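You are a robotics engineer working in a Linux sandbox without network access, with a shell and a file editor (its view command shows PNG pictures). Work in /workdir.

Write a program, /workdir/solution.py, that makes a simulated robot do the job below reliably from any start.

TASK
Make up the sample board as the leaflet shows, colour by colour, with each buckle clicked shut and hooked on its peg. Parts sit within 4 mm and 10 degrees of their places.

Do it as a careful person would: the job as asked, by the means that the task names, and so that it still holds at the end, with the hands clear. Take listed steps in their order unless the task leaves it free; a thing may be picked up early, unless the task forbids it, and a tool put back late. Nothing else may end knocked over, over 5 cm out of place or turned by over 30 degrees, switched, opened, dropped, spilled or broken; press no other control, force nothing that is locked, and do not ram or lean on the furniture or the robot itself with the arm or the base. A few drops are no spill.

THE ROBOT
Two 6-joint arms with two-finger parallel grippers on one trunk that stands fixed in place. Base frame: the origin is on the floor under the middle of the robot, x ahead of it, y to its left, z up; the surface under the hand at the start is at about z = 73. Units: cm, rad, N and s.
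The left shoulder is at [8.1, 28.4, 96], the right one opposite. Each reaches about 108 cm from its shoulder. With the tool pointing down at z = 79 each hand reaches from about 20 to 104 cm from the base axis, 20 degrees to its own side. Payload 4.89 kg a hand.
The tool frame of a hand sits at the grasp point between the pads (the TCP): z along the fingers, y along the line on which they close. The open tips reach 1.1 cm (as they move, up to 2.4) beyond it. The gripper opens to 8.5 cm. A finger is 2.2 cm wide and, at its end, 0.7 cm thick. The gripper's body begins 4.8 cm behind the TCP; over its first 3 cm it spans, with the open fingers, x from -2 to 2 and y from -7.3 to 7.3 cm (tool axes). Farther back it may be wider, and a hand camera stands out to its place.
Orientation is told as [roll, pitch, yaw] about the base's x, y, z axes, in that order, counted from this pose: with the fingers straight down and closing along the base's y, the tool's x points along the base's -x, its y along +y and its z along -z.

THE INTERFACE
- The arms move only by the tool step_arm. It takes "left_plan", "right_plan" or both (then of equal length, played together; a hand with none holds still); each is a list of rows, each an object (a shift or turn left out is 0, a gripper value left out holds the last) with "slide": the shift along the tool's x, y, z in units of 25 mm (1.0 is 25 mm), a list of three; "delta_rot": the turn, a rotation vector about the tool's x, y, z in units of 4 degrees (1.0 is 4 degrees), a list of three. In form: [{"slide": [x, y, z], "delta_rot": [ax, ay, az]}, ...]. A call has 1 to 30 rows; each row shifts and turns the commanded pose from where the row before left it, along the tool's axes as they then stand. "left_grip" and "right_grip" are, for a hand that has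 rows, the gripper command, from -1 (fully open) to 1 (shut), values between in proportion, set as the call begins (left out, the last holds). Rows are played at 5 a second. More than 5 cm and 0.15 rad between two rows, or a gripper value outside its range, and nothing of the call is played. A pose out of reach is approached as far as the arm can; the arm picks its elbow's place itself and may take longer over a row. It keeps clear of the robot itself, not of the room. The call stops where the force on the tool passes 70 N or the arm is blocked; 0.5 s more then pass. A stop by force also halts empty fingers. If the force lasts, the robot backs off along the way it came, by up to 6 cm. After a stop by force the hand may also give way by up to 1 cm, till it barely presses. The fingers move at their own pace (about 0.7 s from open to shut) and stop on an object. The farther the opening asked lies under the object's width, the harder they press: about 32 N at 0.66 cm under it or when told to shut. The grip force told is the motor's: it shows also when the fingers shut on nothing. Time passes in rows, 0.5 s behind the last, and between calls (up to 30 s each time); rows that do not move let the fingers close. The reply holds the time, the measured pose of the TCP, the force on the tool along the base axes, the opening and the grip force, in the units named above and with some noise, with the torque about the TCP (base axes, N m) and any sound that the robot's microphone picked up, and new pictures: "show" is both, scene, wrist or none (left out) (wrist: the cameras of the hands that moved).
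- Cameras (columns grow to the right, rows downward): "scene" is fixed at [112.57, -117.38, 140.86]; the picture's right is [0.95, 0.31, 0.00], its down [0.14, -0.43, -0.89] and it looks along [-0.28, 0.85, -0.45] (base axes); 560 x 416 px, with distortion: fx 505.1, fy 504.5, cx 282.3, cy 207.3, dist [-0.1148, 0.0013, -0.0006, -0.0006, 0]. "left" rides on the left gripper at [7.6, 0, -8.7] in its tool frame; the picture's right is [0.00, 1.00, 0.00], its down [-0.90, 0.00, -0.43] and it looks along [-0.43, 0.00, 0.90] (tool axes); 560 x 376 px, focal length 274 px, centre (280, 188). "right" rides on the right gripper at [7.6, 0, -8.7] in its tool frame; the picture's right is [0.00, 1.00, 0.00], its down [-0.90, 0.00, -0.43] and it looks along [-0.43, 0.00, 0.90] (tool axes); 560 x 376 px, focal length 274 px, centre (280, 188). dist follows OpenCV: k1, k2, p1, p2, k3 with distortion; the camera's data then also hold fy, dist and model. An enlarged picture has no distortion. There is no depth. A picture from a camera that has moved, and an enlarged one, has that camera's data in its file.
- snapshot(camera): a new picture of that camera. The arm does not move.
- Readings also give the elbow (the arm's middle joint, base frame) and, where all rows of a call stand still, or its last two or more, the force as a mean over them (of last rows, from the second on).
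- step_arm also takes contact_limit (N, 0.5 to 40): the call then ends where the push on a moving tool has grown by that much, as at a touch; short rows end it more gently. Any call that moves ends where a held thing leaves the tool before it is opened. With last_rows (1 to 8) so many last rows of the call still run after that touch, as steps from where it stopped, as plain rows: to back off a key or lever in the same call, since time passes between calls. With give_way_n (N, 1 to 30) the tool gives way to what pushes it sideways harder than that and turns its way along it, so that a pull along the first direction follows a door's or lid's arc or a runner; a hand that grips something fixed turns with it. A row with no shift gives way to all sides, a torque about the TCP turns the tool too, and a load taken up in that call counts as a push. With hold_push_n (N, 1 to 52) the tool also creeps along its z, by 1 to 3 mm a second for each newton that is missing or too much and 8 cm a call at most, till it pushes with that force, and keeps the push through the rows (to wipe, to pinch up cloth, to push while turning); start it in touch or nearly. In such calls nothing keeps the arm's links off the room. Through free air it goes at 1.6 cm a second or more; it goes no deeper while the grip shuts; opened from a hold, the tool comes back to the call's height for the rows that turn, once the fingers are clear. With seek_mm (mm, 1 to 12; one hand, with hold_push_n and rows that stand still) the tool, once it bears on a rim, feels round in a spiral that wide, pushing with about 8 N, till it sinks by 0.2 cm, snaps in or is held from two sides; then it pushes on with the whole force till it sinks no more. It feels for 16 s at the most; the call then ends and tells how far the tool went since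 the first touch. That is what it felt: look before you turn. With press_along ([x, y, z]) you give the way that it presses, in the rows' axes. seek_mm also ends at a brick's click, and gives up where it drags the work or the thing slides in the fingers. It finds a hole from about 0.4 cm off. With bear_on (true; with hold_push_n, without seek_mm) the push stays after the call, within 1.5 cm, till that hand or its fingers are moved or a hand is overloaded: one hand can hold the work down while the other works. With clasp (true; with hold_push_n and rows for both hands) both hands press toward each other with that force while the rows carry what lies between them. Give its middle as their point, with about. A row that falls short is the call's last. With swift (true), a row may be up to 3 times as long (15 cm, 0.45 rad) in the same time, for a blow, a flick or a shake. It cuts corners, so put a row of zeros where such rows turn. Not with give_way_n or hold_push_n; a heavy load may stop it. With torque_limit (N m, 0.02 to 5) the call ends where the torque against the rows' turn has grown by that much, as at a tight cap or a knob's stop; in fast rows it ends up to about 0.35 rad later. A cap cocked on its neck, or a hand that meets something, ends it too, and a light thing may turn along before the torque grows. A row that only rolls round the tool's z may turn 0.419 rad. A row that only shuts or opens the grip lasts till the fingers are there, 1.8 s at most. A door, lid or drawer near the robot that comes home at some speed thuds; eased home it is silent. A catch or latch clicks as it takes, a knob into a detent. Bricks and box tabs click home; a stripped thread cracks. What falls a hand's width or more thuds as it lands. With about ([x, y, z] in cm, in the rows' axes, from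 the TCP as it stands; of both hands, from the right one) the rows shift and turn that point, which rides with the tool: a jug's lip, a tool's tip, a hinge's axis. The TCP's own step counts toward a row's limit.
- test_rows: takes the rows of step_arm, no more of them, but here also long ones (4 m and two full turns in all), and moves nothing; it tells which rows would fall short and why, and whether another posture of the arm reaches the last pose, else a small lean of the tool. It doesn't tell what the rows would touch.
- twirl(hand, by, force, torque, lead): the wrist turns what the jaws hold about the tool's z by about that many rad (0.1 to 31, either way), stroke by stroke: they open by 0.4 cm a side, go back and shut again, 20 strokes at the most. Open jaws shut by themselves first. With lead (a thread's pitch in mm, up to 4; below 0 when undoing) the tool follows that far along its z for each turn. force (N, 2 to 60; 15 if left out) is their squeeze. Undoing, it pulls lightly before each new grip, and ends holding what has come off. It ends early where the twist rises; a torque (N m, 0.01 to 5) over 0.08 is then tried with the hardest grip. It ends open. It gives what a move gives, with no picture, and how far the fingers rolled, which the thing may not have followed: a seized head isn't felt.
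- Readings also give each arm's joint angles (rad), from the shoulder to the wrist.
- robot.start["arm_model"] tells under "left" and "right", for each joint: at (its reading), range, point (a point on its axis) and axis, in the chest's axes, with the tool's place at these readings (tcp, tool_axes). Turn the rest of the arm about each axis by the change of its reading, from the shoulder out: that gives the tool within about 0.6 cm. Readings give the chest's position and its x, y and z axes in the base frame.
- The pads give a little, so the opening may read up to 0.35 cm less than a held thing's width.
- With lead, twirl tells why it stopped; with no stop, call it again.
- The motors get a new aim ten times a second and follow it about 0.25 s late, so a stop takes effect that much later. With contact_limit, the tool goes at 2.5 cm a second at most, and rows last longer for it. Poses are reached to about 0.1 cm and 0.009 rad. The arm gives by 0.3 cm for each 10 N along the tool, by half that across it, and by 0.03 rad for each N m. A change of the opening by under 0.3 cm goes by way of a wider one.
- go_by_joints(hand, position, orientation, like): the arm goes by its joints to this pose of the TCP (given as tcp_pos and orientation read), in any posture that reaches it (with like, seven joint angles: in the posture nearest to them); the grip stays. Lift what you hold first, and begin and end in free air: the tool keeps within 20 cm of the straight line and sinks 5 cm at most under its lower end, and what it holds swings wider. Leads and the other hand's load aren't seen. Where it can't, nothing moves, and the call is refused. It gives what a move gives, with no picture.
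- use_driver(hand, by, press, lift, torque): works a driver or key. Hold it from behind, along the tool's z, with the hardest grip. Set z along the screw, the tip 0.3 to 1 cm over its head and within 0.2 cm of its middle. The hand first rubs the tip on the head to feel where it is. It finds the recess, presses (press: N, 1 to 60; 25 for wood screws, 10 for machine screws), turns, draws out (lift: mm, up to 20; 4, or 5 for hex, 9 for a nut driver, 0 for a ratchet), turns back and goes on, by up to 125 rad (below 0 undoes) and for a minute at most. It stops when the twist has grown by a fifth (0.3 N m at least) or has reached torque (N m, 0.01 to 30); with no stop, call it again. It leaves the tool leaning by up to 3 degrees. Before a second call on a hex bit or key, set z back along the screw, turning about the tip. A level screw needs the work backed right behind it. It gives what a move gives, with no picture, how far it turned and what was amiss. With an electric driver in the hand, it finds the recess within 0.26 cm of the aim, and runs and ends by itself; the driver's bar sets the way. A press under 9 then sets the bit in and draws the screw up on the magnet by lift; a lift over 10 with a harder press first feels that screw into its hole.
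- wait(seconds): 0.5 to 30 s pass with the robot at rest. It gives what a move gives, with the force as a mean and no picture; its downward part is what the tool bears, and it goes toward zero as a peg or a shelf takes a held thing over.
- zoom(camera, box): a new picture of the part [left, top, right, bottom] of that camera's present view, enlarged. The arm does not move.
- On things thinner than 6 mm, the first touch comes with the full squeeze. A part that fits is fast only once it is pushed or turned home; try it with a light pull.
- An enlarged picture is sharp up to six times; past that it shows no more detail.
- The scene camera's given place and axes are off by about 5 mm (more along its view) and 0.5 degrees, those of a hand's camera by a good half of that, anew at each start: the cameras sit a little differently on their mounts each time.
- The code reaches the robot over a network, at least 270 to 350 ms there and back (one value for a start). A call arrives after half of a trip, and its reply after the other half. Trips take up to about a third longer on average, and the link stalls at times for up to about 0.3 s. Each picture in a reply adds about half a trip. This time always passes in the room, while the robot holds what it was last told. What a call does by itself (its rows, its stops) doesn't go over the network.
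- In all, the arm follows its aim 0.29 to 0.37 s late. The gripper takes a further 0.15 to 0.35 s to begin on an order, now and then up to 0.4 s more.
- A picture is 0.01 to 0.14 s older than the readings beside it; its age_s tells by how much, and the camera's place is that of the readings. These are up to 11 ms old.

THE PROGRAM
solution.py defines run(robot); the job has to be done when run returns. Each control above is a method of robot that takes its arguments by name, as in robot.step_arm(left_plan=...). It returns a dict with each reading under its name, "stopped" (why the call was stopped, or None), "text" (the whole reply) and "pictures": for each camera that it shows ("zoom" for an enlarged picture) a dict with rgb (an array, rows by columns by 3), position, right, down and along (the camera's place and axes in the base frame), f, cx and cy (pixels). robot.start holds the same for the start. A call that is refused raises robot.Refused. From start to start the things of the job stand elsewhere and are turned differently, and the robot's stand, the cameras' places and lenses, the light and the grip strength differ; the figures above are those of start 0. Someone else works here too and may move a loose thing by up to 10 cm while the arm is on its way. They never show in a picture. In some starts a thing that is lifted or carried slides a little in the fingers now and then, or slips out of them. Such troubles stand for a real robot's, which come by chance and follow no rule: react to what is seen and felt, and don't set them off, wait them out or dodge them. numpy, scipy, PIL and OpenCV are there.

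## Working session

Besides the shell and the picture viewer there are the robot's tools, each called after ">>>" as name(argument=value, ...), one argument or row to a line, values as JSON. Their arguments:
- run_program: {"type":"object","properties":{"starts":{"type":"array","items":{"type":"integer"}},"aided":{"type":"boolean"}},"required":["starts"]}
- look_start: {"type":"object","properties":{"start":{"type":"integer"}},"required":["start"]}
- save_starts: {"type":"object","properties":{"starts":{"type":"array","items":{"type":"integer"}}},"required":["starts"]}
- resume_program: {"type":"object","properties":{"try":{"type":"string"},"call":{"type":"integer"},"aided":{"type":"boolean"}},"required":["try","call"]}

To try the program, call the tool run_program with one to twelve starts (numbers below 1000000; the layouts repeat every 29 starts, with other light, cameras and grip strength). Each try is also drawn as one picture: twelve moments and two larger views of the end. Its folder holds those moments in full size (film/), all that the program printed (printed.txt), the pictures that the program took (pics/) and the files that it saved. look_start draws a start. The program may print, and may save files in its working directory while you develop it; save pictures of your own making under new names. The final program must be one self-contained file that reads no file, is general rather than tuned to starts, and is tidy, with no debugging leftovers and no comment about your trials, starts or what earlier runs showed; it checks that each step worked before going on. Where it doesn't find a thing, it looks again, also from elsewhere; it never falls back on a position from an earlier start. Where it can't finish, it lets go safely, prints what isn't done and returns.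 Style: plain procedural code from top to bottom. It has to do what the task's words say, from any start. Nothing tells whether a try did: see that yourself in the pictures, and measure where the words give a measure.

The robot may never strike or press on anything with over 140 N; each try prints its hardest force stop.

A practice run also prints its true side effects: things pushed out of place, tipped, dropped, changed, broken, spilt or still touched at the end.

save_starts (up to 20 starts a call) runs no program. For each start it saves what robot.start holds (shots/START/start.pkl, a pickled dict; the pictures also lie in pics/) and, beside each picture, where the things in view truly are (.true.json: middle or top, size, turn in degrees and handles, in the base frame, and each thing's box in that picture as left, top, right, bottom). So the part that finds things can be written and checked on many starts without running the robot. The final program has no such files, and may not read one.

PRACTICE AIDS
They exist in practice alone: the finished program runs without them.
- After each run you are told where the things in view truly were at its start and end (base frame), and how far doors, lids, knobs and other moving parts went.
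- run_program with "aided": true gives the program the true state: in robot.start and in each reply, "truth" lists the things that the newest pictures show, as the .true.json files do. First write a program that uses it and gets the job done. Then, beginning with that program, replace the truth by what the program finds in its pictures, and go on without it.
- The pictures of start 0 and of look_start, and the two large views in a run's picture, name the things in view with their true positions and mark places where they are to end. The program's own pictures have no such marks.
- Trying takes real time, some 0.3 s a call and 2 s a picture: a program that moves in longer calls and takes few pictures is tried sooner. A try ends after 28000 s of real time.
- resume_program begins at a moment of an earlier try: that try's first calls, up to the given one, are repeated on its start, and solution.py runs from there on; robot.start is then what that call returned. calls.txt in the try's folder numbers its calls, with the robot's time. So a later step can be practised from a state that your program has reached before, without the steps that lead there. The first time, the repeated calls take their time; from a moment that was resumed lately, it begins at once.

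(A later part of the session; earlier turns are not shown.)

```bash
cd /workdir && cat src/30_vision* src/33_board* 
```

```text
# ---------------------------------------------------------------- pictures

CAMERA = shift(7.6, 0, -8.7) @ turn(-Y * 0.4458) @ turn(Z * np.pi / 2)
FOCAL, PICTURE = 273.5, np.array([560, 376])


def camera_at(world, hand, tool):
    """The geometry of a hand camera's whole view from a tool pose."""
    return {'pose': nudged(tool @ CAMERA, world['mounts'][hand]), 'f': FOCAL, 'centre': PICTURE / 2}


def make_view(world, hand, picture):
    """A hand camera's picture with the camera's pose and a mask of the fingers."""
    tool = tool_pose(world, hand)
    view = {**camera_at(world, hand, tool), 'hand': hand, 'tool': tool, 'f': picture['f'],
            'centre': np.array([picture['cx'], picture['cy']]) - 0.5,
            'rgb': cv2.GaussianBlur(np.asarray(picture['rgb'], np.float32), (0, 0), 0.8)}
    fingers = silhouette(view, finger_pieces(opening_of(world, hand)), tool)
    view['hidden'] = grown(fingers, view['f'] * (0.012 if world['mounts'][hand].any() else 0.05) + 2)
    return view


def project(view, points):
    local = (np.asarray(points) - view['pose'][:3, 3]) @ view['pose'][:3, :3]
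    return local[..., :2] / np.maximum(local[..., 2:], 0.5) * view['f'] + view['centre']


def on_level(view, pixel, height):
    """The point at that height which a pixel shows."""
    ray = view['pose'][:3, :3] @ np.append((np.asarray(pixel) - view['centre']) / view['f'], 1)
    return view['pose'][:3, 3] + ray * (height - view['pose'][2, 3]) / min(ray[2], -1e-3)


def pixels_per_cm(view, point):
    return view['f'] / max((point - view['pose'][:3, 3]) @ view['pose'][:3, 2], 1)


def take_view(world, hand, points=None):
    """A new picture, enlarged round the given points where there are any."""
    step_arm(world, hand, [{}])
    if points is None:
        return make_view(world, hand, world['robot'].snapshot(camera=hand)['pictures'][hand])
    pixels = np.clip(project(camera_at(world, hand, tool_pose(world, hand)), points), 0, PICTURE)
    size = PICTURE * np.clip((np.ptp(pixels, axis=0) / PICTURE).max() * 1.05, 1 / 6, 1)
    corner = np.clip((pixels.min(0) + pixels.max(0) - size) / 2, 0, PICTURE - size)
    reply = world['robot'].zoom(camera=hand, box=np.concatenate([corner, corner + size]).round().tolist())
    return make_view(world, hand, reply['pictures']['zoom'])


def around(point, radius):
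    """Points round a point: on a level ring, and a little above and below."""
    return point + lathe([(radius, 0), (0, min(radius, 4)), (0, -min(radius, 2))])


def grown(mask, margin):
    return cv2.dilate(mask, np.ones((2 * int(margin) + 1,) * 2, np.uint8))


def sample(image, pixels, outside=0):
    return ndimage.map_coordinates(image, [pixels[..., 1], pixels[..., 0]], order=1, cval=outside, output=float)


def channel(view, colour):
    """An image that is high where the picture shows this colour."""
    if colour not in view:
        red, green, blue = np.moveaxis(view['rgb'], 2, 0)
        if colour == 'black':
            view[colour] = -0.5 * np.log(view['rgb'].max(2) + 12)
        elif colour == 'white':
            view[colour] = view['rgb'].min(2) / 255
        else:
            high, low = {'red': (red, np.maximum(green, blue)), 'yellow': (np.minimum(red, green), blue),
                         'green': (green, red), 'blue': (blue, red)}[colour]
            view[colour] = (high - low) / (high + low + 16)
    return view[colour]


def colour_within(view, mask, hidden):
    """The colour that stands out inside a mask; dark greys count as black."""
    inside = (mask > 0) & (hidden == 0)
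    if inside.sum() < 10:
        return None
    images = {colour: channel(view, colour) for colour in ('red', 'yellow', 'green', 'blue')}
    excess = {colour: np.percentile(image[inside], 62) - np.clip(np.median(image[::4, ::4]), -0.1, 0.1)
              for colour, image in images.items()}
    strongest = max(excess, key=excess.get)
    return strongest if excess[strongest] > 0.17 else 'black' if np.median(view['rgb'][inside]) < 115 else 'white'


def silhouette(view, pieces, pose):
    mask = np.zeros(view['rgb'].shape[:2], np.uint8)
    for piece in pieces:
        pixels = np.clip(project(view, apply(pose, piece)), -2e4, 2e4)
        cv2.fillConvexPoly(mask, cv2.convexHull(np.round(pixels * 16).astype(np.int32)), 1, shift=4)
    return mask


def outline(view, pieces, pose):
    """Points (in the shape's frame) on the outline that the view shows, with outward normals in the picture."""
    starts, ends = [], []
    for piece in pieces:
        hull = cv2.convexHull(project(view, apply(pose, piece)).astype(np.float32), returnPoints=False)[:, 0]
        starts.append(piece[hull])
        ends.append(piece[np.roll(hull, -1)])
    starts, ends = np.vstack(starts), np.vstack(ends)
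    runs = project(view, apply(pose, ends)) - project(view, apply(pose, starts))
    lengths = np.linalg.norm(runs, axis=1)
    spacing = min(0.15 * pixels_per_cm(view, pose[:3, 3]), 5)
    counts = np.clip(np.ceil(lengths / spacing - 0.3), 0, 200).astype(int)
    edge = np.repeat(np.arange(len(counts)), counts)
    along = (np.arange(len(edge)) - np.repeat(np.cumsum(counts) - counts, counts) + 0.5) / counts[edge]
    points = starts[edge] + (ends - starts)[edge] * along[:, None]
    normals = runs[edge, ::-1] * [1, -1] / lengths[edge, None]
    mask, pixels = silhouette(view, pieces, pose), project(view, apply(pose, points))
    free = sample(mask, pixels + normals * 2.2) + sample(mask, pixels + normals * 3.5) < 0.2
    return points[free], normals[free]


def profiles(image, pixels, normals, reach):
    """The image along each normal, from reach pixels inside to as far outside."""
    spots = pixels[:, None] + normals[:, None] * np.arange(-reach, reach + 1)[:, None]
    side = normals[:, None, ::-1] * [1, -1]
    return sum(sample(image, spots + side * k, np.nan) for k in (-1, 0, 1)) / 3


def falling(image):
    """An edge measure: how steeply the image falls."""
    def measure(pixels, normals, reach):
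        profile = profiles(image, pixels, normals, reach + 1)
        return (profile[:, :-2] - profile[:, 2:]) / 0.025
    return measure


def contrast(view, image=None):
    """An edge measure: the picture's own contrast, favoured where the given image falls."""
    def measure(pixels, normals, reach):
        rgb = np.dstack([profiles(view['rgb'][..., k], pixels, normals, reach + 1) for k in range(3)])
        change = np.linalg.norm(rgb[:, :-2] - rgb[:, 2:], axis=2) / (rgb.sum(2).sum(1)[:, None] / rgb.shape[1] + 90) * 75
        if image is None:
            return change
        profile = profiles(image, pixels, normals, reach + 3)
        return change * np.clip((profile[:, :-6] - profile[:, 6:]) / 0.1, 0.1, 1)
    return measure


def find_edges(measure, pixels, normals, reach):
    """Along each normal, where within reach the measure peaks, and whether that is a distinct edge."""
    steps, strength = np.arange(-reach, reach + 1), np.nan_to_num(measure(pixels, normals, reach + 1))
    best = np.argmax(strength[:, 1:-1] * np.exp(-0.5 * (steps / reach) ** 2), axis=1)
    before, peak, after = (strength[np.arange(len(best)), best + k] for k in range(3))
    fine = np.clip((before - after) / np.minimum(before - 2 * peak + after, -1e-9) / 2, -1, 1)
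    return steps[best] + fine, peak >= np.maximum(1, np.maximum(before, after))


def match(view, measure, pieces, pose, reach, hidden, wanted=lambda x, y, z: np.isfinite(x)):
    """Pairs points on a shape's outline with edges in the picture, up to reach (cm) away."""
    points, normals = outline(view, pieces, pose)
    points, normals = points[wanted(*points.T)], normals[wanted(*points.T)]
    pixels, scale = project(view, apply(pose, points)), pixels_per_cm(view, pose[:3, 3])
    seen = sample(hidden, pixels, 1) < 0.1
    offsets, found = find_edges(measure, pixels[seen], normals[seen], int(max(2, reach * scale)))
    noise = 0.015 + 0.5 / scale
    return {'view': view, 'points': points[seen], 'normals': normals[seen], 'scale': scale, 'noise': noise,
            'edges': pixels[seen] + normals[seen] * offsets[:, None], 'found': found,
            'spread': max(noise, reach / 3), 'unseen': np.sum(~seen)}


def misfit(pairs, pose):
    """How far (cm) each model point lies from its edge."""
    pixels = project(pairs['view'], apply(pose, pairs['points']))
    return ((pixels - pairs['edges']) * pairs['normals']).sum(1) / pairs['scale']


def robust_step(matches, residuals, prior, slack):
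    """One Gauss-Newton step. residuals(step) lists the misfits; prior is how far the unknowns have strayed."""
    errors = np.concatenate(residuals(np.zeros(len(slack))))
    slopes = np.column_stack([(np.concatenate(residuals(unit * 1e-4)) - errors) / 1e-4 for unit in np.eye(len(slack))])
    found = np.concatenate([pairs['found'] for pairs in matches])
    spread = np.concatenate([np.full(len(pairs['found']), pairs['spread']) for pairs in matches])
    step = np.zeros(len(slack))
    for _ in range(4):
        weights = found / (spread ** 2 + (errors + slopes @ step) ** 2) / 6
        step = -np.linalg.solve(slopes.T @ (slopes * weights[:, None]) + np.diag(slack ** -2.0),
                                slopes.T @ (errors * weights) + prior / slack ** 2)
    return step


def fit(matcher, guess, slack, reaches, frame=None, least_seen=0.6):
    """Moves a pose till its model lies on the edges. slack tells how freely it shifts and turns in the frame's
    axes (level ones by default). Returns the pose and the share of its edges that agree."""
    frame = shift(*guess[:3, 3]) if frame is None else frame
    strayed, slack, offset = np.zeros(6), np.array(slack, float), inv(frame) @ guess
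    for reach in reaches:
        matches = matcher(nudged(frame, strayed) @ offset, reach)
        if sum(len(pairs['found']) for pairs in matches) < 12:
            return guess, 0.0
        strayed += robust_step(matches, lambda step: [misfit(pairs, nudged(frame, strayed + step) @ offset)
                                                      for pairs in matches], strayed, slack)
    pose = nudged(frame, strayed) @ offset
    agree = np.concatenate([pairs['found'] & (abs(misfit(pairs, pose)) < 0.035 + 2 * pairs['noise'])
                            for pairs in matches])
    whole = len(agree) + sum(pairs['unseen'] for pairs in matches)
    return pose, agree.sum() / max(len(agree), 25, least_seen * whole)


def best_of(fits):
    return max(fits, key=lambda entry: entry[1], default=(None, 0))


# ---------------------------------------------------------------- finding the board and the leaflet

FLAT = (3, 3, 1e-3, 1e-4, 1e-4, 0.5)
COARSE, FINE = (0.9, 0.6, 0.4, 0.25, 0.15, 0.1), (0.35, 0.2, 0.12, 0.1)
PATCHES = [block(x - 2.28, x + 2.28, PATCH_Y - 0.71, PATCH_Y + 0.71, 0, 0) for x in COLUMN.values()]
RIMS, BORES = ([lathe([(radius, 0.87)], x, CUP_Y) for x in COLUMN.values()] for radius in (1.34, 1.075))


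def cover(world, view, subject=None):
    """A mask of the fingers, the other parts and the sign's rest; but not of what lies behind a tall subject."""
    mask, eye = np.zeros_like(view['hidden']), view['pose'][:3, 3]
    held = {held[0]: tool_pose(world, hand) @ held[1] for hand, held in world['held'].items() if held}
    poses = {**world['parts'], **held}
    depths = {part: np.linalg.norm(middle(part, pose) - eye) for part, pose in poses.items()}
    limit = depths[subject] if subject in poses and subject[1] in TALL and upright(poses[subject]) else np.inf
    for part, pose in poses.items():
        if part != subject and depths[part] < limit:
            mask |= silhouette(view, SHAPES[part[1]], pose)
    if 'rest' in world and subject != SIGN:
        mask |= silhouette(view, [REST], world['rest'])
    return view['hidden'] | grown(mask, view['f'] * 0.006 + 2)


def board_matches(view, pose, reach, hidden):
    """Edge pairs for the colour patches and, once close, the rims of the cups."""
    white = channel(view, 'white')
    groups = [(-white, PATCHES)] + [(white, RIMS), (-white, BORES)] * (reach < 0.4)
    return [match(view, falling(image), pieces, pose, reach, hidden) for image, pieces in groups]


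def fit_board(world, view, guess, reaches=COARSE, slack=FLAT, least_seen=0.1):
    """The board's pose near the guess, and how well it agrees with the picture (0 to 1)."""
    hidden = cover(world, view)
    pose, score = fit(lambda pose, reach: board_matches(view, pose, reach, hidden),
                      guess, slack, reaches, None, least_seen)
    wrong = sum(colour_within(view, silhouette(view, [piece], pose), hidden) not in (colour, None)
                for colour, piece in zip(COLOURS, PATCHES))
    return pose, score * (wrong < 2)


def blobs(view, colour, height):
    """Places (at that height) and areas (cm2) of the spots of one colour."""
    image = channel(view, colour)
    if colour == 'black':
        small = np.where(view['hidden'], 0, image)[::8, ::8]
        ground = ndimage.percentile_filter(small, 20, size=max(5, int(view['f'] / 32)))
        masks = [image - cv2.resize(ground, image.shape[::-1]) > level for level in (0.5, 0.3, 0.14)]
    else:
        masks = [image - np.median(image) > level for level in (0.26, 0.13)]
    found = []
    for mask in masks:
        _, _, stats, centres = cv2.connectedComponentsWithStats((mask & (view['hidden'] == 0)).astype(np.uint8))
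        for stat, centre in zip(stats[1:], centres[1:]):
            point = on_level(view, centre, height)
            area = stat[cv2.CC_STAT_AREA] / pixels_per_cm(view, point) ** 2
            if stat[cv2.CC_STAT_AREA] > 8 and 0.8 < area < 110 and np.linalg.norm(point - view['pose'][:3, 3]) < 110:
                if all(np.linalg.norm(point - known) > 1 for known, _ in found):
                    found.append((point, area))
    return found


def spot_board(world, view):
    """The board's pose from its row of colour patches, or None."""
    height, white = TABLE + BOARD_HEIGHT, channel(view, 'white')
    spots = {colour: [point for point, area in blobs(view, colour, height) if area < 11] for colour in COLOURS[:3]}
    best, best_score = None, 0.7
    for first, second in itertools.combinations(COLOURS[:3], 2):
        for a, b in itertools.product(spots[first], spots[second]):
            if abs(np.linalg.norm(b - a) - (COLUMN[second] - COLUMN[first])) > 1:
                continue
            guess = standing(*a, np.arctan2(*(b - a)[1::-1])) @ shift(-COLUMN[first], -PATCH_Y)
            inside, beside = (project(view, apply(guess, [(x + dx, PATCH_Y, 0) for x in COLUMN.values()]))
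                              for dx in (0, 3.2))
            if np.sum(sample(white, beside) > 1.5 * sample(white, inside, 1)) >= 3:
                pose, score = fit_board(world, view, guess, COARSE[:3])
                if score > best_score:
                    best, best_score = pose, score
    return best


def fit_leaflet(world, view, guess):
    """The pose of the leaflet's foot near the guess, and how well the leaflet's lower half agrees with the picture."""
    hidden = view['hidden'] | grown(silhouette(view, [SLAB], world['board']), 1)
    light, sheet = np.log(channel(view, 'white') + 0.03), apply(turn(-X * LEAFLET_LEAN), LEAFLET)
    pose = fit(lambda pose, reach: [match(view, falling(light), [sheet], pose, reach, hidden, wanted=lambda x, y, z: z < 13)],
               guess, (3, 1, 1e-3, 1e-4, 1e-4, 0.03), (2.5, 1.8, 1.2, 0.8, 0.5))[0]
    shares = []
    for side in (lambda x, y, z: z < 0.1, lambda x, y, z: (x < -20.9) & (z < 13), lambda x, y, z: (x > 20.9) & (z < 13)):
        pairs = match(view, falling(light), [sheet], pose, 0.6, hidden, wanted=side)
        pixels = project(view, apply(pose, pairs['points']))
        inner, outer = (sample(light, pixels + pairs['normals'] * step) for step in (-3, 3))
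        shares.append(np.sum((inner > outer + 0.15) & (abs(misfit(pairs, pose)) < 0.4)) / max(len(pixels), 50))
    return pose, (shares[0] + max(shares[1:]) + min(shares[1:]) / 2) / 2.5


def spot_leaflet(world, view):
    """The likeliest pose of the leaflet's foot, a long edge on the table with white paper beyond it, and its score."""
    centre = world['board'][:3, 3] * [1, 1, 0] + Z * TABLE
    hidden = view['hidden'] | silhouette(view, [SLAB], world['board'])
    light = np.where(hidden, np.nan, np.log(channel(view, 'white') + 0.03))
    grid = np.stack(np.meshgrid(np.arange(-40, 40.5, 0.5), np.arange(8, 36, 0.5), 0), -1)[:, :, 0]
    frames, scores = [standing(*centre, yaw) for yaw in np.radians(np.arange(0, 360, 1.5))], []
    for frame in frames:
        ground = sample(light, project(view, apply(frame, grid)), np.nan)
        scores.append(np.clip(np.nan_to_num(ground[3:] - ground[:-3]) / 0.3, -1, 1))
    scores = ndimage.uniform_filter(np.array(scores), (1, 2, 84), mode='constant')
    peaks = np.argwhere((scores == ndimage.maximum_filter(scores, (5, 7, 21))) & (scores > 0.25))
    fits = [fit_leaflet(world, view, frames[index] @ shift(*grid[row + 1, column]))
            for index, row, column in sorted(peaks.tolist(), key=lambda peak: -scores[tuple(peak)])[:12]]
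    return best_of(fits)


def calibrate(world, hand, views):
    """Fits a camera's mount and the board's pose to views from several sides. Returns the typical misfit."""
    slack = np.array(FLAT + (0.3, 0.3, 0.4, 0.006, 0.006, 0.006))
    guess, values = world['board'], np.zeros(12)

    def adopt(values):
        world['board'], world['mounts'][hand] = nudged(guess, values[:6]), values[6:]
        for view in views:
            view['pose'] = camera_at(world, hand, view['tool'])['pose']
        return world['board']

    def residuals(step):
        pose = adopt(values + step)
        return [misfit(pairs, pose) for pairs in matches]

    for reach in (1.5, 1.2, 0.9, 0.6, 0.4, 0.25, 0.15, 0.1, 0.1):
        matches = [pairs for view in views for pairs in board_matches(view, adopt(values), reach, view['hidden'])]
        values = values + robust_step(matches, residuals, values, slack)
    errors = residuals(0)
    return max(np.median(abs(error)) for error in errors[::3] if len(error) > 20)
```

```bash
cd /workdir && cat src/36_parts* src/40_plan*
```

```text
# ---------------------------------------------------------------- finding the parts

def top_faces(kind):
    return [piece[piece[:, 2] == piece[:, 2].max()] for piece in SHAPES[kind]]


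def part_matches(view, part, pose, reach):
    """Edge pairs for a part's outline and top face. A black part may shine as light as the table."""
    colour, kind = part
    image = channel(view, colour)
    if part == SIGN:
        image = np.clip(image - np.median(image[::4, ::4]), 0, 0.24)
    edge_on = part == SIGN and upright(pose) and abs(apply(inv(pose), view['pose'][:3, 3])[1]) < 1.2
    pieces = top_faces(kind) if edge_on else SHAPES[kind]
    if colour != 'black' and reach > 0.3:
        groups = [(falling(image), pieces)]
    else:
        groups = [(contrast(view, None if colour == 'black' else image), pieces)]
        groups += [(contrast(view), top_faces(kind))] * (kind not in TALL)

    def bare(x, y, z):
        """Leaves out the foot of a part that stands in a cup, in the slot or in the rest."""
        if kind not in TALL or not upright(pose) or pose[2, 3] < TABLE + 0.3:
            return np.isfinite(z)
        return (z > 1.15) | (abs(x) > 4.4) & (pose[2, 3] < TABLE + 0.9)

    return [match(view, measure, pieces, pose, reach, view['hidden'], bare) for measure, pieces in groups]


def fit_part(view, part, guess, slack=FLAT, reaches=FINE, frame=None, expected=False):
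    """A part's pose near the guess, and how well it agrees with the picture (0 to 1).
    More of it may be hidden where it is expected."""
    least_seen = 0.28 if expected else 0.6
    if part[1] == 'toggle' and upright(guess) and frame is None:
        slack = (*slack[:5], 1e-4)
    if part == SIGN and frame is None:
        reaches = (0.6, 0.5) + reaches
    pose, score = fit(lambda pose, reach: part_matches(view, part, pose, reach), guess, slack, reaches, frame, least_seen)
    inside = silhouette(view, SHAPES[part[1]], pose)
    return pose, score * (colour_within(view, inside, view['hidden']) == part[0])


def end_for_end(kind, pose):
    """The pose of a lying toggle or sign with its top where its foot was."""
    return pose @ shift(z=TALL[kind]) @ turn(Y * np.pi)


def both_ways(part, pose):
    """The pose, and back to front where the part looks much the same so."""
    if part[1] == 'socket':
        return [pose] + [pose @ turn(Z * np.pi) @ shift(y=y) for y in (0, 1.1)]
    return [pose] + [end_for_end('toggle', pose)] * int(part[1] == 'toggle' and not upright(pose))


def fit_either_way(view, part, guess, expected=False):
    return best_of(fit_part(view, part, start, FLAT, COARSE[1:], None, expected) for start in both_ways(part, guess))


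def fit_askew(views, part, guess):
    """Fits a part to views from several sides. It may lie higher than guessed, or tilted,
    which is believed where it fits clearly better."""
    def matcher(pose, reach):
        return [pairs for view in views for pairs in part_matches(view, part, pose, reach)]

    toward, fits = views[0]['pose'][:3, 3] - middle(part, guess), []
    slack = (1, 1, 1, 0.2, 0.2, 1e-4 if part[1] == 'toggle' else 0.2)
    for start in both_ways(part, guess):
        fits.append(fit(matcher, start, FLAT, COARSE[1:], None, 0.28))
        for height in (-0.8, 0, 0.8, 1.6, 2.4):
            lifted = shift(*toward * height / toward[2]) @ start
            pose, score = fit(matcher, lifted, slack, COARSE, lifted @ shift(*middle(part, np.eye(4))), 0.28)
            if apply(pose, np.vstack(SHAPES[part[1]]))[:, 2].min() > TABLE - 0.3:
                fits.append((pose, score - 0.06))
    pose, score = best_of(fits)
    colours = [colour_within(view, silhouette(view, SHAPES[part[1]], pose), view['hidden']) for view in views]
    return pose, score * (part[0] in colours)


def right_way_up(view, pose):
    """The pose of a lying sign, turned so that its longer line of text is the upper one."""
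    ends = np.array(list(itertools.product(np.r_[-5:-3.9:0.1, 4:5.1:0.1], [0.2], np.arange(3.4, 5.2, 0.1))))
    return max((pose, end_for_end('sign', pose)),
               key=lambda way: sample(channel(view, 'white'), project(view, apply(way, ends))).std())


def cutout(view, point, radius, scale=10):
    """A small view round a point, with so many pixels per cm."""
    zoom, size = scale / pixels_per_cm(view, point), int(2 * radius * scale)
    offset = size / 2 - project(view, point) * zoom
    warp = np.column_stack([np.eye(2) * zoom, offset])
    rgb = cv2.GaussianBlur(view['rgb'], (0, 0), 0.4 / zoom) if zoom < 0.6 else view['rgb']
    return {'pose': view['pose'], 'f': view['f'] * zoom, 'centre': view['centre'] * zoom + offset,
            'rgb': cv2.warpAffine(rgb, warp, (size, size), borderMode=cv2.BORDER_REPLICATE),
            'hidden': cv2.warpAffine(view['hidden'], warp, (size, size), flags=cv2.INTER_NEAREST, borderValue=1)}


def edge_field(image, floor):
    """The direction of the image's edges as a two-channel field, the same for a rise as for a fall."""
    dx, dy = (cv2.Sobel(image.astype(np.float32), -1, a, b, scale=1 / 8) for a, b in ((1, 0), (0, 1)))
    field = np.dstack([dx * dx - dy * dy, 2 * dx * dy]) / (dx * dx + dy * dy + floor ** 2)[..., None]
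    return cv2.GaussianBlur(field, (0, 0), 1.2)


def search(view, part, guesses, centre, radius):
    """Slides each guessed pose over the picture, up to radius (cm) from the centre; the best fitting come first."""
    colour, kind = part
    extent = np.linalg.norm(np.ptp(np.vstack(SHAPES[kind]), axis=0)) / 2 + 0.4
    window, stamp = cutout(view, centre, extent + radius), cutout(view, centre, extent)
    field = edge_field(channel(window, colour), 0.012) * (grown(window['hidden'], 1) == 0)[..., None]
    shapes = [SHAPES[kind]] + [top_faces(kind)] * (colour == 'black' and kind != 'toggle')
    found = []
    for guess in guesses:
        guess = shift(*(centre - middle(part, guess))[:2]) @ guess
        drawn = sum(silhouette(stamp, pieces, guess) for pieces in shapes).astype(np.float32)
        pattern = edge_field(cv2.GaussianBlur(drawn, (0, 0), 0.7), 0.1)
        _, score, _, spot = cv2.minMaxLoc(cv2.matchTemplate(field, pattern, cv2.TM_CCORR) / ((pattern ** 2).sum() + 1))
        seen = middle(part, guess)
        found.append((score, shift(*on_level(window, project(stamp, seen) + spot, seen[2]) - seen) @ guess))
    return [pose for _, pose in sorted(found, key=lambda entry: -entry[0])]


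def tipped(kind):
    """The pose of a toggle or sign that has fallen forward."""
    return shift(z=WIDTH[kind] / 2) @ turn(X * np.pi / 2)


def resting_poses(kind, height, fallen):
    """The ways in which a part can stand on a level, or lie on it once fallen."""
    count = 24 if kind == 'sign' else 1 if kind == 'toggle' and not fallen else 48
    return [standing(0, 0, height, yaw) @ (tipped(kind) if fallen else np.eye(4)) for yaw in np.arange(count) * np.pi / 24]


def sightings(view, part, height, fallen=False):
    """Scores and poses of everything in the view that looks like the part on that level."""
    guesses = resting_poses(part[1], height, fallen)
    least = 0 if part[0] == 'black' else {'socket': 6, 'clip': 5, 'toggle': 1, 'sign': 3}[part[1]]
    return [fit_part(view, part, guess)[::-1]
            for point, area in blobs(view, part[0], middle(part, guesses[0])[2]) if area > least
            for guess in search(view, part, guesses, point, 3)[:2]]


def find_hole(view, pose):
    """The bearing of a standing toggle's cross hole, and how distinctly its rim shows (0 to 1)."""
    toward = view['pose'][:3, 3] - pose[:3, 3]
    bearings = np.arctan2(toward[1], toward[0]) + np.radians(np.arange(-60, 61))
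    light, ring = np.log(view['rgb'].sum(2) + 20), np.arange(24) * np.pi / 12

    def circle(radius):
        angles = bearings[:, None] + radius * np.cos(ring) / 0.95
        heights = np.broadcast_to(HOLE_HEIGHT + radius * np.sin(ring), angles.shape)
        rim = pose[:3, 3] + np.dstack([0.95 * np.cos(angles), 0.95 * np.sin(angles), heights])
        return sample(light, project(view, rim))

    darker = (circle(0.41) - circle(0.25)) / 0.3
    depth = np.clip(np.maximum(darker, -darker / 2), 0, 1).mean(1)
    peak = (depth > depth.max() - 0.15) & (abs(bearings - bearings[depth.argmax()]) < 0.25)
    return bearings[peak].mean(), depth.max() * (not peak[0] and not peak[-1])


# ---------------------------------------------------------------- choosing grasps

HOVER = 4.5
LANE = 3.75
STAND_OFF = 7.0


def grasp_at(point, heading, lean, lowest, width, cost=0.0, skew=0.0):
    """A way to hold a part. The pads' middle line passes through the point, the camera lies opposite the
    heading and the pads' lower corner is at the given height. With skew, the closing pads turn the part."""
    back = (point[2] - lowest - 1.1 * abs(np.sin(lean))) / np.cos(lean) - tip_length(width)
    tool, approach = (standing(*point, heading + extra) @ turn(-Y * lean) @ DOWN @ shift(z=back) for extra in (0, skew))
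    return {'tool': tool, 'approach': approach, 'width': width, 'spare': round(4 * abs(np.tan(skew)), 1),
            'cost': cost + 0.8 * abs(lean) + 4 * abs(skew)}


@functools.lru_cache(None)
def grasps(kind, seating):
    """Ways to hold a part, the best first: those that can seat it, or all that can move it."""
    leans, width = np.radians(np.arange(-50, 51, 5)), WIDTH[kind]
    if kind == 'toggle':
        ways = [grasp_at((0, 0, 2.3), heading, lean, 1.5 - 0.6 * abs(np.sin(lean)), width)
                for heading in np.radians(np.arange(0, 360, 15)) for lean in leans[2:-2:2]]
    elif kind == 'sign':
        ways = [grasp_at((x, 0, 5), heading, lean, 3.3, width, abs(x) / 8)
                for heading in (0, np.pi) for lean in np.radians(np.arange(-65, 66, 5)) for x in (0, -2, 2, -4, 4)]
    else:
        spots = {'socket': ((1.3, 0), (-0.55, 0.25), (-1.7, 0.6)), 'clip': ((-1.7, 0),)}[kind]
        skews = np.radians((0,) if seating else (0, -8, 8, -16, 16))
        lows = (0.25,) if seating else (0.25, 0.7)
        ways = [grasp_at((0, y, 0.9), heading, lean, low, width, cost + low - 0.25, skew)
                for heading in (-np.pi / 2, np.pi / 2) for y, cost in spots
                for lean, skew, low in itertools.product(leans, skews, lows)]
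        if not seating:
            length, spots = {'socket': (5.0, (0, -1.4, 1.4)), 'clip': (6.0, (0,))}[kind]
            ways += [grasp_at((x, 0, 0.9), heading, lean, low, length, 0.05 + low + abs(x) / 5, skew)
                     for heading in (0, np.pi) for x in spots
                     for lean, skew, low in itertools.product(leans, skews, lows)]
    return sorted(ways, key=lambda way: way['cost'])


@functools.lru_cache(None)
def fallen_grasps(kind):
    """Ways to hold a lying toggle or sign. Best for a toggle are those with which the hand can stand it up."""
    leans = np.radians(np.arange(-45, 46, 15))
    if kind == 'sign':
        ways = [grasp_at((x, -3, 0.3), heading, lean, 0.12, 6.0, abs(abs(x) - 3) / 4 + abs(lean))
                for heading in (0, np.pi) for lean in leans for x in (3, -3, 4.5, -4.5, 0)]
    else:
        ways = [grasp_at((0, -1.5, 0.95), side * np.pi / 2, side * np.radians(lean), 0.22, 1.9)
                for side, steep in ((-1, (25, 30, 35, 40)), (1, (50, 55, 60, 65))) for lean in steep]
        ways += [grasp_at((0, y, 0.95), heading, lean, 0.4, 1.9, 5, skew) for heading in (-np.pi / 2, np.pi / 2)
                 for lean in leans for y in (-1.5, -0.3, -2.9) for skew in (0, -0.3, 0.3)]
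        ways += [grasp_at((0, -1.7, 0.95), heading, lean, 0.55, 3.4, 5) for heading in (0, np.pi) for lean in leans]
    return [{**way, **{key: inv(tipped(kind)) @ way[key] for key in ('tool', 'approach')}} for way in ways]


def effort(world, hand, tool, opening, boxes, floor):
    """How awkward it is to work at a tool pose, coming from above; inf where it can't be done."""
    points = hand_points(round(opening, 1))
    clear, state = room(world, hand, tool, points, boxes)
    if clear < 0.15 or apply(tool, points)[:, 2].min() < floor + 0.1:
        return np.inf
    if any(room(world, hand, raised(tool, height), points, boxes)[0] < 0.15 for height in (1.5, HOVER)):
        return np.inf
    return 1.5 * max(0, 0.9 - clear) + 2 * max(0, 0.6 - state['bend']) + 2 * max(0, abs(state['roll']) - 2.6)


def on_board(world, point):
    x, y, z = apply(inv(world['board']), point)
    return abs(x) < 15 and abs(y) < 8.8 and z > -0.4


def seated(world, part):
    """Whether a part has been seen to sit right in its place; a clip must have clicked too."""
    if part not in world['parts'] or part in world['unsure'] or part[1] == 'clip' and part[0] not in world['shut']:
        return False
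    error = inv(world['board'] @ seat(part)) @ world['parts'][part]
    if part[1] in TALL and error[0, 0] < 0:
        error = error @ turn(Z * np.pi)
    offset = middle(part, error) - middle(part, np.eye(4))
    return np.linalg.norm(offset) < 0.37 and gap(error, np.eye(4))[1] < np.radians(5 if part[1] == 'toggle' else 7.5)


def engaged(world, part):
    """For a clip that lies in its socket, how far it is ahead of its place (below 0: short of it); else None."""
    error = inv(world['board'] @ seat(part)) @ world['parts'][part]
    x, y, z = error[:3, 3]
    inside = abs(x) < 0.8 and -3.3 < y < 0.7 and abs(z) < 0.4 and abs(yaw_of(error)) < 0.3
    return y if part[1] == 'clip' and inside else None


def pick_effort(world, hand, part, pose, way):
    """The effort of picking a part up from a pose, and how far to open the fingers for it."""
    aboard = on_board(world, pose[:3, 3])
    boxes, floor = obstacles(world, (part, 'slab') if aboard else (part,)), TABLE + BOARD_HEIGHT * aboard
    for extra, penalty in ((1.5, 0), (0.9, 0.5)):
        opening = way['width'] + way['spare'] + extra
        cost = effort(world, hand, pose @ way['approach'], opening, boxes, floor)
        if cost < np.inf:
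            return cost + penalty, opening
    return np.inf, None


def seat_effort(world, hand, part, tool_on_part):
    """The effort of seating a part that is held so, and its seat (of two, where it may face either way)."""
    colour, kind = part
    boxes, floor = obstacles(world, (part, 'slab')), TABLE + BOARD_HEIGHT
    options = []
    for place in [seat(part)] + [seat(part) @ turn(Z * np.pi)] * (kind in TALL):
        stops = (0, -LANE) if kind == 'clip' else (0,)
        options.append((max(effort(world, hand, world['board'] @ place @ shift(y=y) @ tool_on_part,
                                   WIDTH[kind] + 0.9, boxes, floor) for y in stops), place))
    return min(options, key=lambda option: option[0])


def direct_plan(world, part, pose, seatable=None):
    """The best way to take the part from the pose straight to its seat, or None."""
    best = {'cost': np.inf}
    if not upright(pose):
        return None
    for way, hand in seatable or itertools.product(grasps(part[1], True), world['hands']):
        if way['cost'] >= best['cost']:
            break
        if posture(world['arms'][hand], pose @ way['approach']):
            cost, opening = pick_effort(world, hand, part, pose, way)
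            cost += way['cost'] + 0.1 * (hand != world['active'])
            if cost < best['cost']:
                cost += seat_effort(world, hand, part, way['tool'])[0]
            if cost < best['cost']:
                best = {'cost': cost, 'part': part, 'hand': hand, 'way': way, 'opening': opening}
    return best if best['cost'] < np.inf else None


def table_points(world, spacing):
    """A grid of points on the table, among the places where things stood."""
    known = np.array(world['ground'])
    (left, near), (right, far) = known.min(0), known.max(0)
    grid = np.mgrid[left:right:spacing, near:far:spacing].reshape(2, -1).T
    return [np.array([x, y, TABLE]) for x, y in grid[Delaunay(known).find_simplex(grid) >= 0]]


def reach_to(world, hand, point):
    return np.linalg.norm((point - world['arms'][hand]['base'])[:2])


def free_spots(world, hand, part):
    """Free places on the table, the roomiest and handiest first."""
    boxes = np.array(obstacles(world, (part,)))
    spots = [(distance((point + 0.6 * Z)[None], boxes, 8), point) for point in table_points(world, 2)]
    spots.sort(key=lambda spot: abs(reach_to(world, hand, spot[1]) - 70) / 12 - spot[0])
    return [point for clear, point in spots if clear > 4.5]


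def spot_for(world, hand, part, tool_on_part, width, wanted=lambda spot: True):
    """A free pose on the table, upright if that can be, in which a part held so can be put down
    and which is wanted; or None."""
    boxes, points = np.array(obstacles(world, (part,))), np.vstack(SHAPES[part[1]])
    attitudes = [np.eye(4)] + ([tipped(part[1])] if part[1] in TALL else [])
    for attitude, point in itertools.product(attitudes, free_spots(world, hand, part)[:80]):
        poses = [standing(*point, yaw) @ attitude for yaw in np.radians(np.arange(0, 360, 20))]
        costs = [effort(world, hand, pose @ tool_on_part, width + 1.5, boxes, TABLE) for pose in poses]
        for index in np.argsort(costs):
            if costs[index] < 1.5 and distance(apply(poses[index], points), boxes) > 1.5 and wanted(poses[index]):
                return poses[index]
    return None


def picks(world, part, pose):
    """The ways in which a hand can take the part up from the pose, the easiest first."""
    plans = []
    fallen = part[1] in TALL and not upright(pose)
    for way, hand in itertools.product(fallen_grasps(part[1]) if fallen else grasps(part[1], False), world['hands']):
        if posture(world['arms'][hand], pose @ way['approach']):
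            cost, opening = pick_effort(world, hand, part, pose, way)
            if cost < np.inf:
                plans.append({'cost': cost + way['cost'], 'part': part, 'hand': hand, 'way': way, 'opening': opening})
    return sorted(plans, key=lambda plan: plan['cost'])


def seating_ways(world, part):
    """The pairs of grasp and hand with which the part can be seated."""
    return [(way, hand) for way, hand in itertools.product(grasps(part[1], True), world['hands'])
            if seat_effort(world, hand, part, way['tool'])[0] < np.inf]


def staged_plan(world, part, wanted=None):
    """A way to bring the part to a free place from which it can be seated or stood up (or which is wanted), or None."""
    seatable = [] if wanted else seating_ways(world, part)

    def handier(spot):
        if upright(spot):
            return seatable and direct_plan(world, part, spot, seatable[:40]) is not None
        return any(plan['cost'] < 2 for plan in picks(world, part, spot))

    for pick in picks(world, part, world['parts'][part])[:4]:
        spot = spot_for(world, pick['hand'], part, pick['way']['tool'], pick['way']['width'], wanted or handier)
        if spot is not None:
            return {**pick, 'spot': spot}
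    return None


def meeting_place(world, holds):
    """A pose of the sign above the table in which both hands can hold it so, clear of each other, or None."""
    boxes, points = np.array(obstacles(world, (SIGN,))), hand_points(8.0)
    spots = sorted(table_points(world, 6), key=lambda point: max(reach_to(world, hand, point) for hand in HANDS))
    tilt = np.arctan2(*-sum(tool[1:3, 2] for tool in holds.values()))
    for height, point, yaw in itertools.product((9, 16), spots[:12], np.radians(np.arange(0, 360, 20))):
        pose = standing(*point + Z * height, yaw) @ turn(X * tilt)
        found = [room(world, hand, pose @ tool @ shift(z=back), points, boxes)
                 for back in (0, -STAND_OFF) for hand, tool in holds.items()]
        if all(clear > 2 and state['bend'] > 0.6 for clear, state in found):
            joints = [state['joints'] for _, state in found[:2]]
            if np.linalg.norm(joints[0][:, None] - joints[1], axis=2).min() > 24:
                return pose
    return None


def passing(world, giver, first):
    """For a sign held with the first grasp: where the hands can meet, and the other hand's grasp,
    which can seat the sign if any can; or None."""
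    taker, points = other(giver), np.vstack([hand_points(3.0), hand_points(8.0)])[::5]
    ways = [way for way, hand in seating_ways(world, SIGN) if hand == taker] or grasps('sign', True)
    apart = (way['tool'] for way in ways if first[:3, 2] @ way['tool'][:3, 2] < 0.6
             and np.linalg.norm(apply(first, points)[:, None] - apply(way['tool'], points), axis=2).min() > 4.5)
    for second in itertools.islice(apart, 8):
        meeting = meeting_place(world, {giver: first, taker: second})
        if meeting is not None:
            return meeting, second
    return None


def passing_plan(world, part):
    """A way to take the sign such that the other hand can take it over, or None."""
    plans = picks(world, part, world['parts'][part])
    return next((plan for plan in plans[:6] + plans[6::6] if passing(world, plan['hand'], plan['way']['tool'])), None)


def clearing_plan(world, part):
    """A way to move the nearest loose neighbour that can be moved away from the part, or None."""
    place = world['parts'][part][:3, 3]
    loose = [near for near, pose in world['parts'].items()
             if near not in (part, SIGN) and not on_board(world, pose[:3, 3])]
    for near in sorted(loose, key=lambda near: np.linalg.norm(world['parts'][near][:3, 3] - place)):
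        if np.linalg.norm(world['parts'][near][:3, 3] - place) < 13:
            plan = staged_plan(world, near, lambda spot: np.linalg.norm(spot[:3, 3] - place) > 15)
            if plan:
                return plan
    return None


def choose(world, todo):
    """The next move for one of these parts: straight to its seat, else to a better place, else clearing round it."""
    plans = [plan for plan in (direct_plan(world, part, world['parts'][part]) for part in todo) if plan]
    if plans:
        return min(plans, key=lambda plan: plan['cost'])
    for planner, part in itertools.product([passing_plan] * (todo == [SIGN]) + [staged_plan, clearing_plan], todo):
        plan = planner(world, part)
        if plan:
            return plan
    return None


def pinch_plan(world, colour, y):
    """The easiest hand and tool pose (in the board's frame) for squeezing a buckle end to end about that y.
    The fingertips stay above the cup behind it."""
    boxes = obstacles(world, ((colour, 'socket'), (colour, 'clip'), 'slab'))
    ways = [grasp_at((COLUMN[colour], y, 1.1), heading, lean, 1.02, 8.5, 2 * abs(lean))
            for heading in (0, np.pi) for lean in np.radians(np.arange(-40, 41, 5))]
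    options = [(effort(world, hand, world['board'] @ way['tool'], 8.5, boxes, TABLE + BOARD_HEIGHT)
                + way['cost'] + 0.5 * (hand != world['active']), hand, way['tool'])
               for way, hand in itertools.product(ways, world['hands'])]
    cost, hand, tool = min(options, key=lambda option: option[0])
    if cost == np.inf:
        raise Trouble('no hand can squeeze the %s buckle' % colour)
    return hand, tool
```

```bash
cd /workdir && cat src/45_look* 
```

```text
# ---------------------------------------------------------------- looking round

TRIES = 8


def bearing_to(world, hand, point):
    return np.arctan2(*(point - world['arms'][hand]['base'])[1::-1])


def viewpoint(target, span, bearing, tilt, roll):
    """The tool pose from which the camera, span away, sees the target clear of the fingers."""
    sight = turn(Z * bearing) @ turn(-Y * tilt)
    tool = sight @ turn(Z * roll) @ turn(Y * 0.21) @ DOWN
    return shift(*target + sight[:3, 2] * span - (tool @ CAMERA)[:3, 3]) @ tool


def look_at(world, target, radius, span, tilt, bearing=None, roll=0.0, hands=None, subject=None):
    """An enlarged view round the target, from as near to the wanted distance and side as a hand can get."""
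    boxes, screens = np.array(obstacles(world)), np.array(obstacles(world, (subject, 'slab')))
    options = []
    for hand, lean, swing, farther in itertools.product(hands or world['hands'], (0, -0.15, 0.15, 0.3, 0.5, 0.7),
                                                        np.arange(-9, 10) / 3, (0, 6, 14, 25)):
        side = (bearing_to(world, hand, target) if bearing is None else bearing) + swing
        cost = (3 * abs(lean) + abs(swing) * (1 if bearing is None else 2.5) + farther / 10
                + 0.4 * (hand != world['active']) + reach_to(world, hand, target) / 40)
        options.append((cost, hand, span + farther, side, tilt + lean))
    refusals = 0
    for _, hand, *placing in sorted(options):
        tool = viewpoint(target, *placing, roll)
        points = np.vstack([hand_points(round(opening_of(world, hand), 1)), load_points(world, hand)])
        clear, state = room(world, hand, tool, points, boxes)
        if clear < 2.5 or state['bend'] < 0.35 or apply(tool, points)[:, 2].min() < TABLE + 8.5:
            continue
        sight = np.linspace(target, (tool @ CAMERA)[:3, 3], 40)
        if distance(sight[np.linalg.norm(sight - target, axis=1) > 0.6 * radius], screens) > 0.5:
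            try:
                travel(world, hand, tool)
                return take_view(world, hand, around(target, radius))
            except NoWay:
                refusals += 1
        if refusals > 8:
            break
    raise NoWay('no hand can get a view of the place')


def look_out(world, hand, bearing, radius):
    """A wide view from high above the table."""
    base = world['arms'][hand]['base']
    travel(world, hand, standing(*base[:2], TABLE + 38, bearing) @ shift(radius) @ turn(-Y * 0.4) @ DOWN)
    return take_view(world, hand)


def move_board(world, pose):
    """Takes the board's new pose; what stands on it moves along."""
    for part, known in world['parts'].items():
        if on_board(world, known[:3, 3]):
            world['parts'][part] = pose @ inv(world['board']) @ known
    world['board'] = pose


def find_board(world):
    """Finds the board in the first pictures or else by looking round, and with it the hands that can work there."""
    pictures = world['reply'].get('pictures') or {}
    first = [make_view(world, hand, pictures[hand]) for hand in HANDS if hand in pictures]
    later = (look_out(world, *lookout) for lookout in (('right', 0.45, 50), ('left', 0, 50), ('left', -0.6, 50),
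                                                       ('right', -0.1, 50), ('left', 0.6, 38), ('right', -0.6, 38),
                                                       ('right', 0.3, 32), ('left', -0.3, 32)))
    for view in itertools.chain(first, later):
        pose = spot_board(world, view)
        if pose is not None:
            world['board'] = pose
            nearest, second = sorted(HANDS, key=lambda hand: reach_to(world, hand, pose[:3, 3]))
            world['hands'] = [nearest] + [second] * int(reach_to(world, second, pose[:3, 3]) < 104)
            return
    raise Trouble('the board is nowhere to be seen')


def find_leaflet(world):
    """Finds the leaflet behind the board, to keep clear of it. Returns the view that shows it."""
    centre, seen = world['board'][:3, 3], []
    for (swing, short), hand in itertools.product(((0, 22), (0.25, 32), (-0.25, 32)), world['hands']):
        view = look_out(world, hand, bearing_to(world, hand, centre) + swing,
                        np.clip(reach_to(world, hand, centre) - short, 32, 64))
        seen.append((*spot_leaflet(world, view), view))
        if seen[-1][1] > 0.78:
            break
    pose, score, view = max(seen, key=lambda entry: entry[1])
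    if score < 0.6:
        raise Trouble('the leaflet is nowhere to be seen')
    world['leaflet'] = pose
    return view


def refind_board(world, hands=None):
    """Looks at the whole board from above, takes its pose and returns the view."""
    for radius, span, tilt in ((19, 32, 0.25), (27, 42, 0.35), (36, 46, 0.6)):
        view = look_at(world, world['board'][:3, 3], radius, span, tilt, hands=hands)
        pose = spot_board(world, view)
        if pose is not None:
            move_board(world, pose)
            move_board(world, fit_board(world, view, pose, FINE)[0])
            return view
    raise Trouble('the board is no longer to be seen')


def calibrate_camera(world, hand):
    """Views the board from four sides to learn how the hand's camera sits."""
    for _ in range(4):
        views = [refind_board(world, [hand])]
        centre = world['board'][:3, 3]
        for tilt, swing, roll in ((0.3, 0, 1.4), (0.8, 0.5, 0), (0.3, 0, -1.4)):
            views.append(look_at(world, centre, 15, 30, tilt, bearing_to(world, hand, centre) + swing, roll, [hand]))
        before = world['board'], world['mounts'][hand]
        if calibrate(world, hand, views) < 0.05:
            return
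        world['board'], world['mounts'][hand] = before
    raise Trouble('the views of the %s camera do not agree' % hand)


def masked(world, view, part=None):
    """The view with the other parts and the leaflet hidden too."""
    leaflet = silhouette(view, [LEAFLET], world['leaflet'] @ turn(-X * LEAFLET_LEAN))
    return {**view, 'hidden': cover(world, view, part) | leaflet * (part is None)}


def scan(world, view, parts):
    """Notes where the view shows any of these parts: standing on the table or, once astray, lying anyhow."""
    free, found = masked(world, view), []
    for part in parts:
        astray = part in world['astray']
        board = silhouette(view, PATCHES if astray else [SLAB] + FITTINGS, world['board'])
        seen = {**free, 'hidden': free['hidden'] | grown(board, 3 if astray else 1)}
        levels = (TABLE, TABLE + BOARD_HEIGHT) if astray else (TABLE + 0.5 * (part == SIGN),)
        for level, fallen in itertools.product(levels, [False] + [True] * (astray and part[1] in TALL)):
            found += [(score + 0.15 * (part == SIGN or astray and part[0] != 'black'), part, pose)
                      for score, pose in sightings(seen, part, level, fallen)
                      if on_board(world, middle(part, pose) * [1, 1, 0] + Z * (TABLE + 2)) == (level > TABLE + 1)]
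        homes = [world['board'] @ seat(part)] + ([world['rest']] if part == SIGN and 'rest' in world else [])
        for home in homes * astray:
            pose, score = fit_part(masked(world, view, part), part, home, expected=True)
            found.append((score + 0.2 * (score > 0.45), part, pose))
    for score, part, pose in sorted(found, key=lambda entry: -entry[0]):
        others = [box(known, np.vstack(SHAPES[near[1]])) for near, known in world['parts'].items()]
        vacant = part in world['astray'] or distance(middle(part, pose)[None], others) > 0.6
        if score > 0.55 and part not in world['parts'] and vacant:
            note(world, part, pose)
            world['unsure'].add(part)


def note(world, part, pose):
    """Takes a part's pose. A sign that stands just clear of the table has its rest under it."""
    world['parts'][part] = pose
    if part == SIGN and upright(pose) and abs(pose[2, 3] - TABLE - 0.5) < 0.2:
        world['rest'] = pose


def forget(world, part):
    """Notes that a part is not where it was thought to be."""
    if part in world['parts']:
        world['last'][part] = middle(part, world['parts'].pop(part))


def missing(world):
    held = [held[0] for held in world['held'].values() if held]
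    return [part for part in PARTS if part not in world['parts'] and part not in held and world['tries'][part] < TRIES]


def confirm(world, part):
    """Looks closely at a part: a standing toggle from the side till its hole shows, any other part that may be
    astray from two sides. Forgets a part that is not there."""
    pose, views = world['parts'][part], []
    tall = part[1] in TALL and upright(pose)
    holed = tall and part != SIGN
    twice = part in world['astray'] and not holed
    radius = {'toggle': 3, 'sign': 8}.get(part[1], 5)
    tilt = 0.85 if holed else 0.6 if tall or twice else 0.25
    outward = bearing_to(world, world['hands'][0], pose[:3, 3])
    bearing = outward - 0.6 if twice else None
    if tall and (part == SIGN or on_board(world, pose[:3, 3])):
        bearing = outward + wrap(2 * (yaw_of(pose) + np.pi / 2 - outward)) / 2 - 0.5 * twice
    for swing in (1.2, -2.3, 0.6, 1.2):
        view = look_at(world, middle(part, pose), radius, 16 + 2 * radius, tilt, bearing, subject=part)
        views.append(masked(world, view, part))
        bearing = np.arctan2(*(pose - view['pose'])[1::-1, 3]) + swing
        fitted, score = fit_either_way(views[-1], part, pose, on_board(world, pose[:3, 3]))
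        if twice and len(views) == 1:
            continue
        if twice:
            fitted, score = fit_askew(views[-2:], part, pose)
        hole, depth = find_hole(view, fitted) if holed else (None, 1)
        if part == ('black', 'socket') and ('black', 'clip') in missing(world):
            rivals = sightings(views[-1], ('black', 'clip'), TABLE)
            score *= not any(better > score and gap(rival, fitted)[0] < 3 for better, rival in rivals)
        if score > (0.4 if part == SIGN else 0.5 if twice else 0.6) and depth > 0.6:
            if holed:
                fitted = standing(*fitted[:3, 3], hole + np.pi / 2)
            note(world, part, right_way_up(view, fitted) if part == SIGN and not upright(fitted) else fitted)
            world['unsure'].discard(part)
            return
        if score < 0.25:
            break
    forget(world, part)


def search_from(world, places):
    """Looks at the places in turn till no part is missing. What may be mistaken is looked at closely at once."""
    for place in places:
        if not missing(world):
            return
        try:
            sought = missing(world)
            scan(world, look_at(world, *place), sought)
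            for part in sought:
                if part in world['parts'] and (part[0] == 'black' or part in world['astray']):
                    confirm(world, part)
        except NoWay:
            continue


def find_parts(world):
    """Looks for the missing parts: first where they were last, then all round the board, then closer and from aside."""
    table = shift(*world['board'][:2, 3], TABLE) @ turn(Z * yaw_of(world['leaflet']))
    lasts = [point * [1, 1, 0] + Z * TABLE for part, point in world['last'].items() if part in missing(world)]
    search_from(world, [(point, radius, 20 + radius, tilt) for radius, tilt in ((13, 0.15), (19, 0.55))
                        for point in lasts])
    search_from(world, [(apply(table, (x, y, 0)), 17, 40, 0.25)
                        for x, y in ((28, 7), (28, -17), (0, -17), (-28, -17), (-28, 7), (0, 7))])
    world['astray'].update(missing(world))
    search_from(world, [(apply(table, (x * side, y, 0)), 14, 33, 0.5)
                        for y, side in ((-7, 1), (14, -1), (-28, 1)) for x in range(-42, 43, 21)])
```

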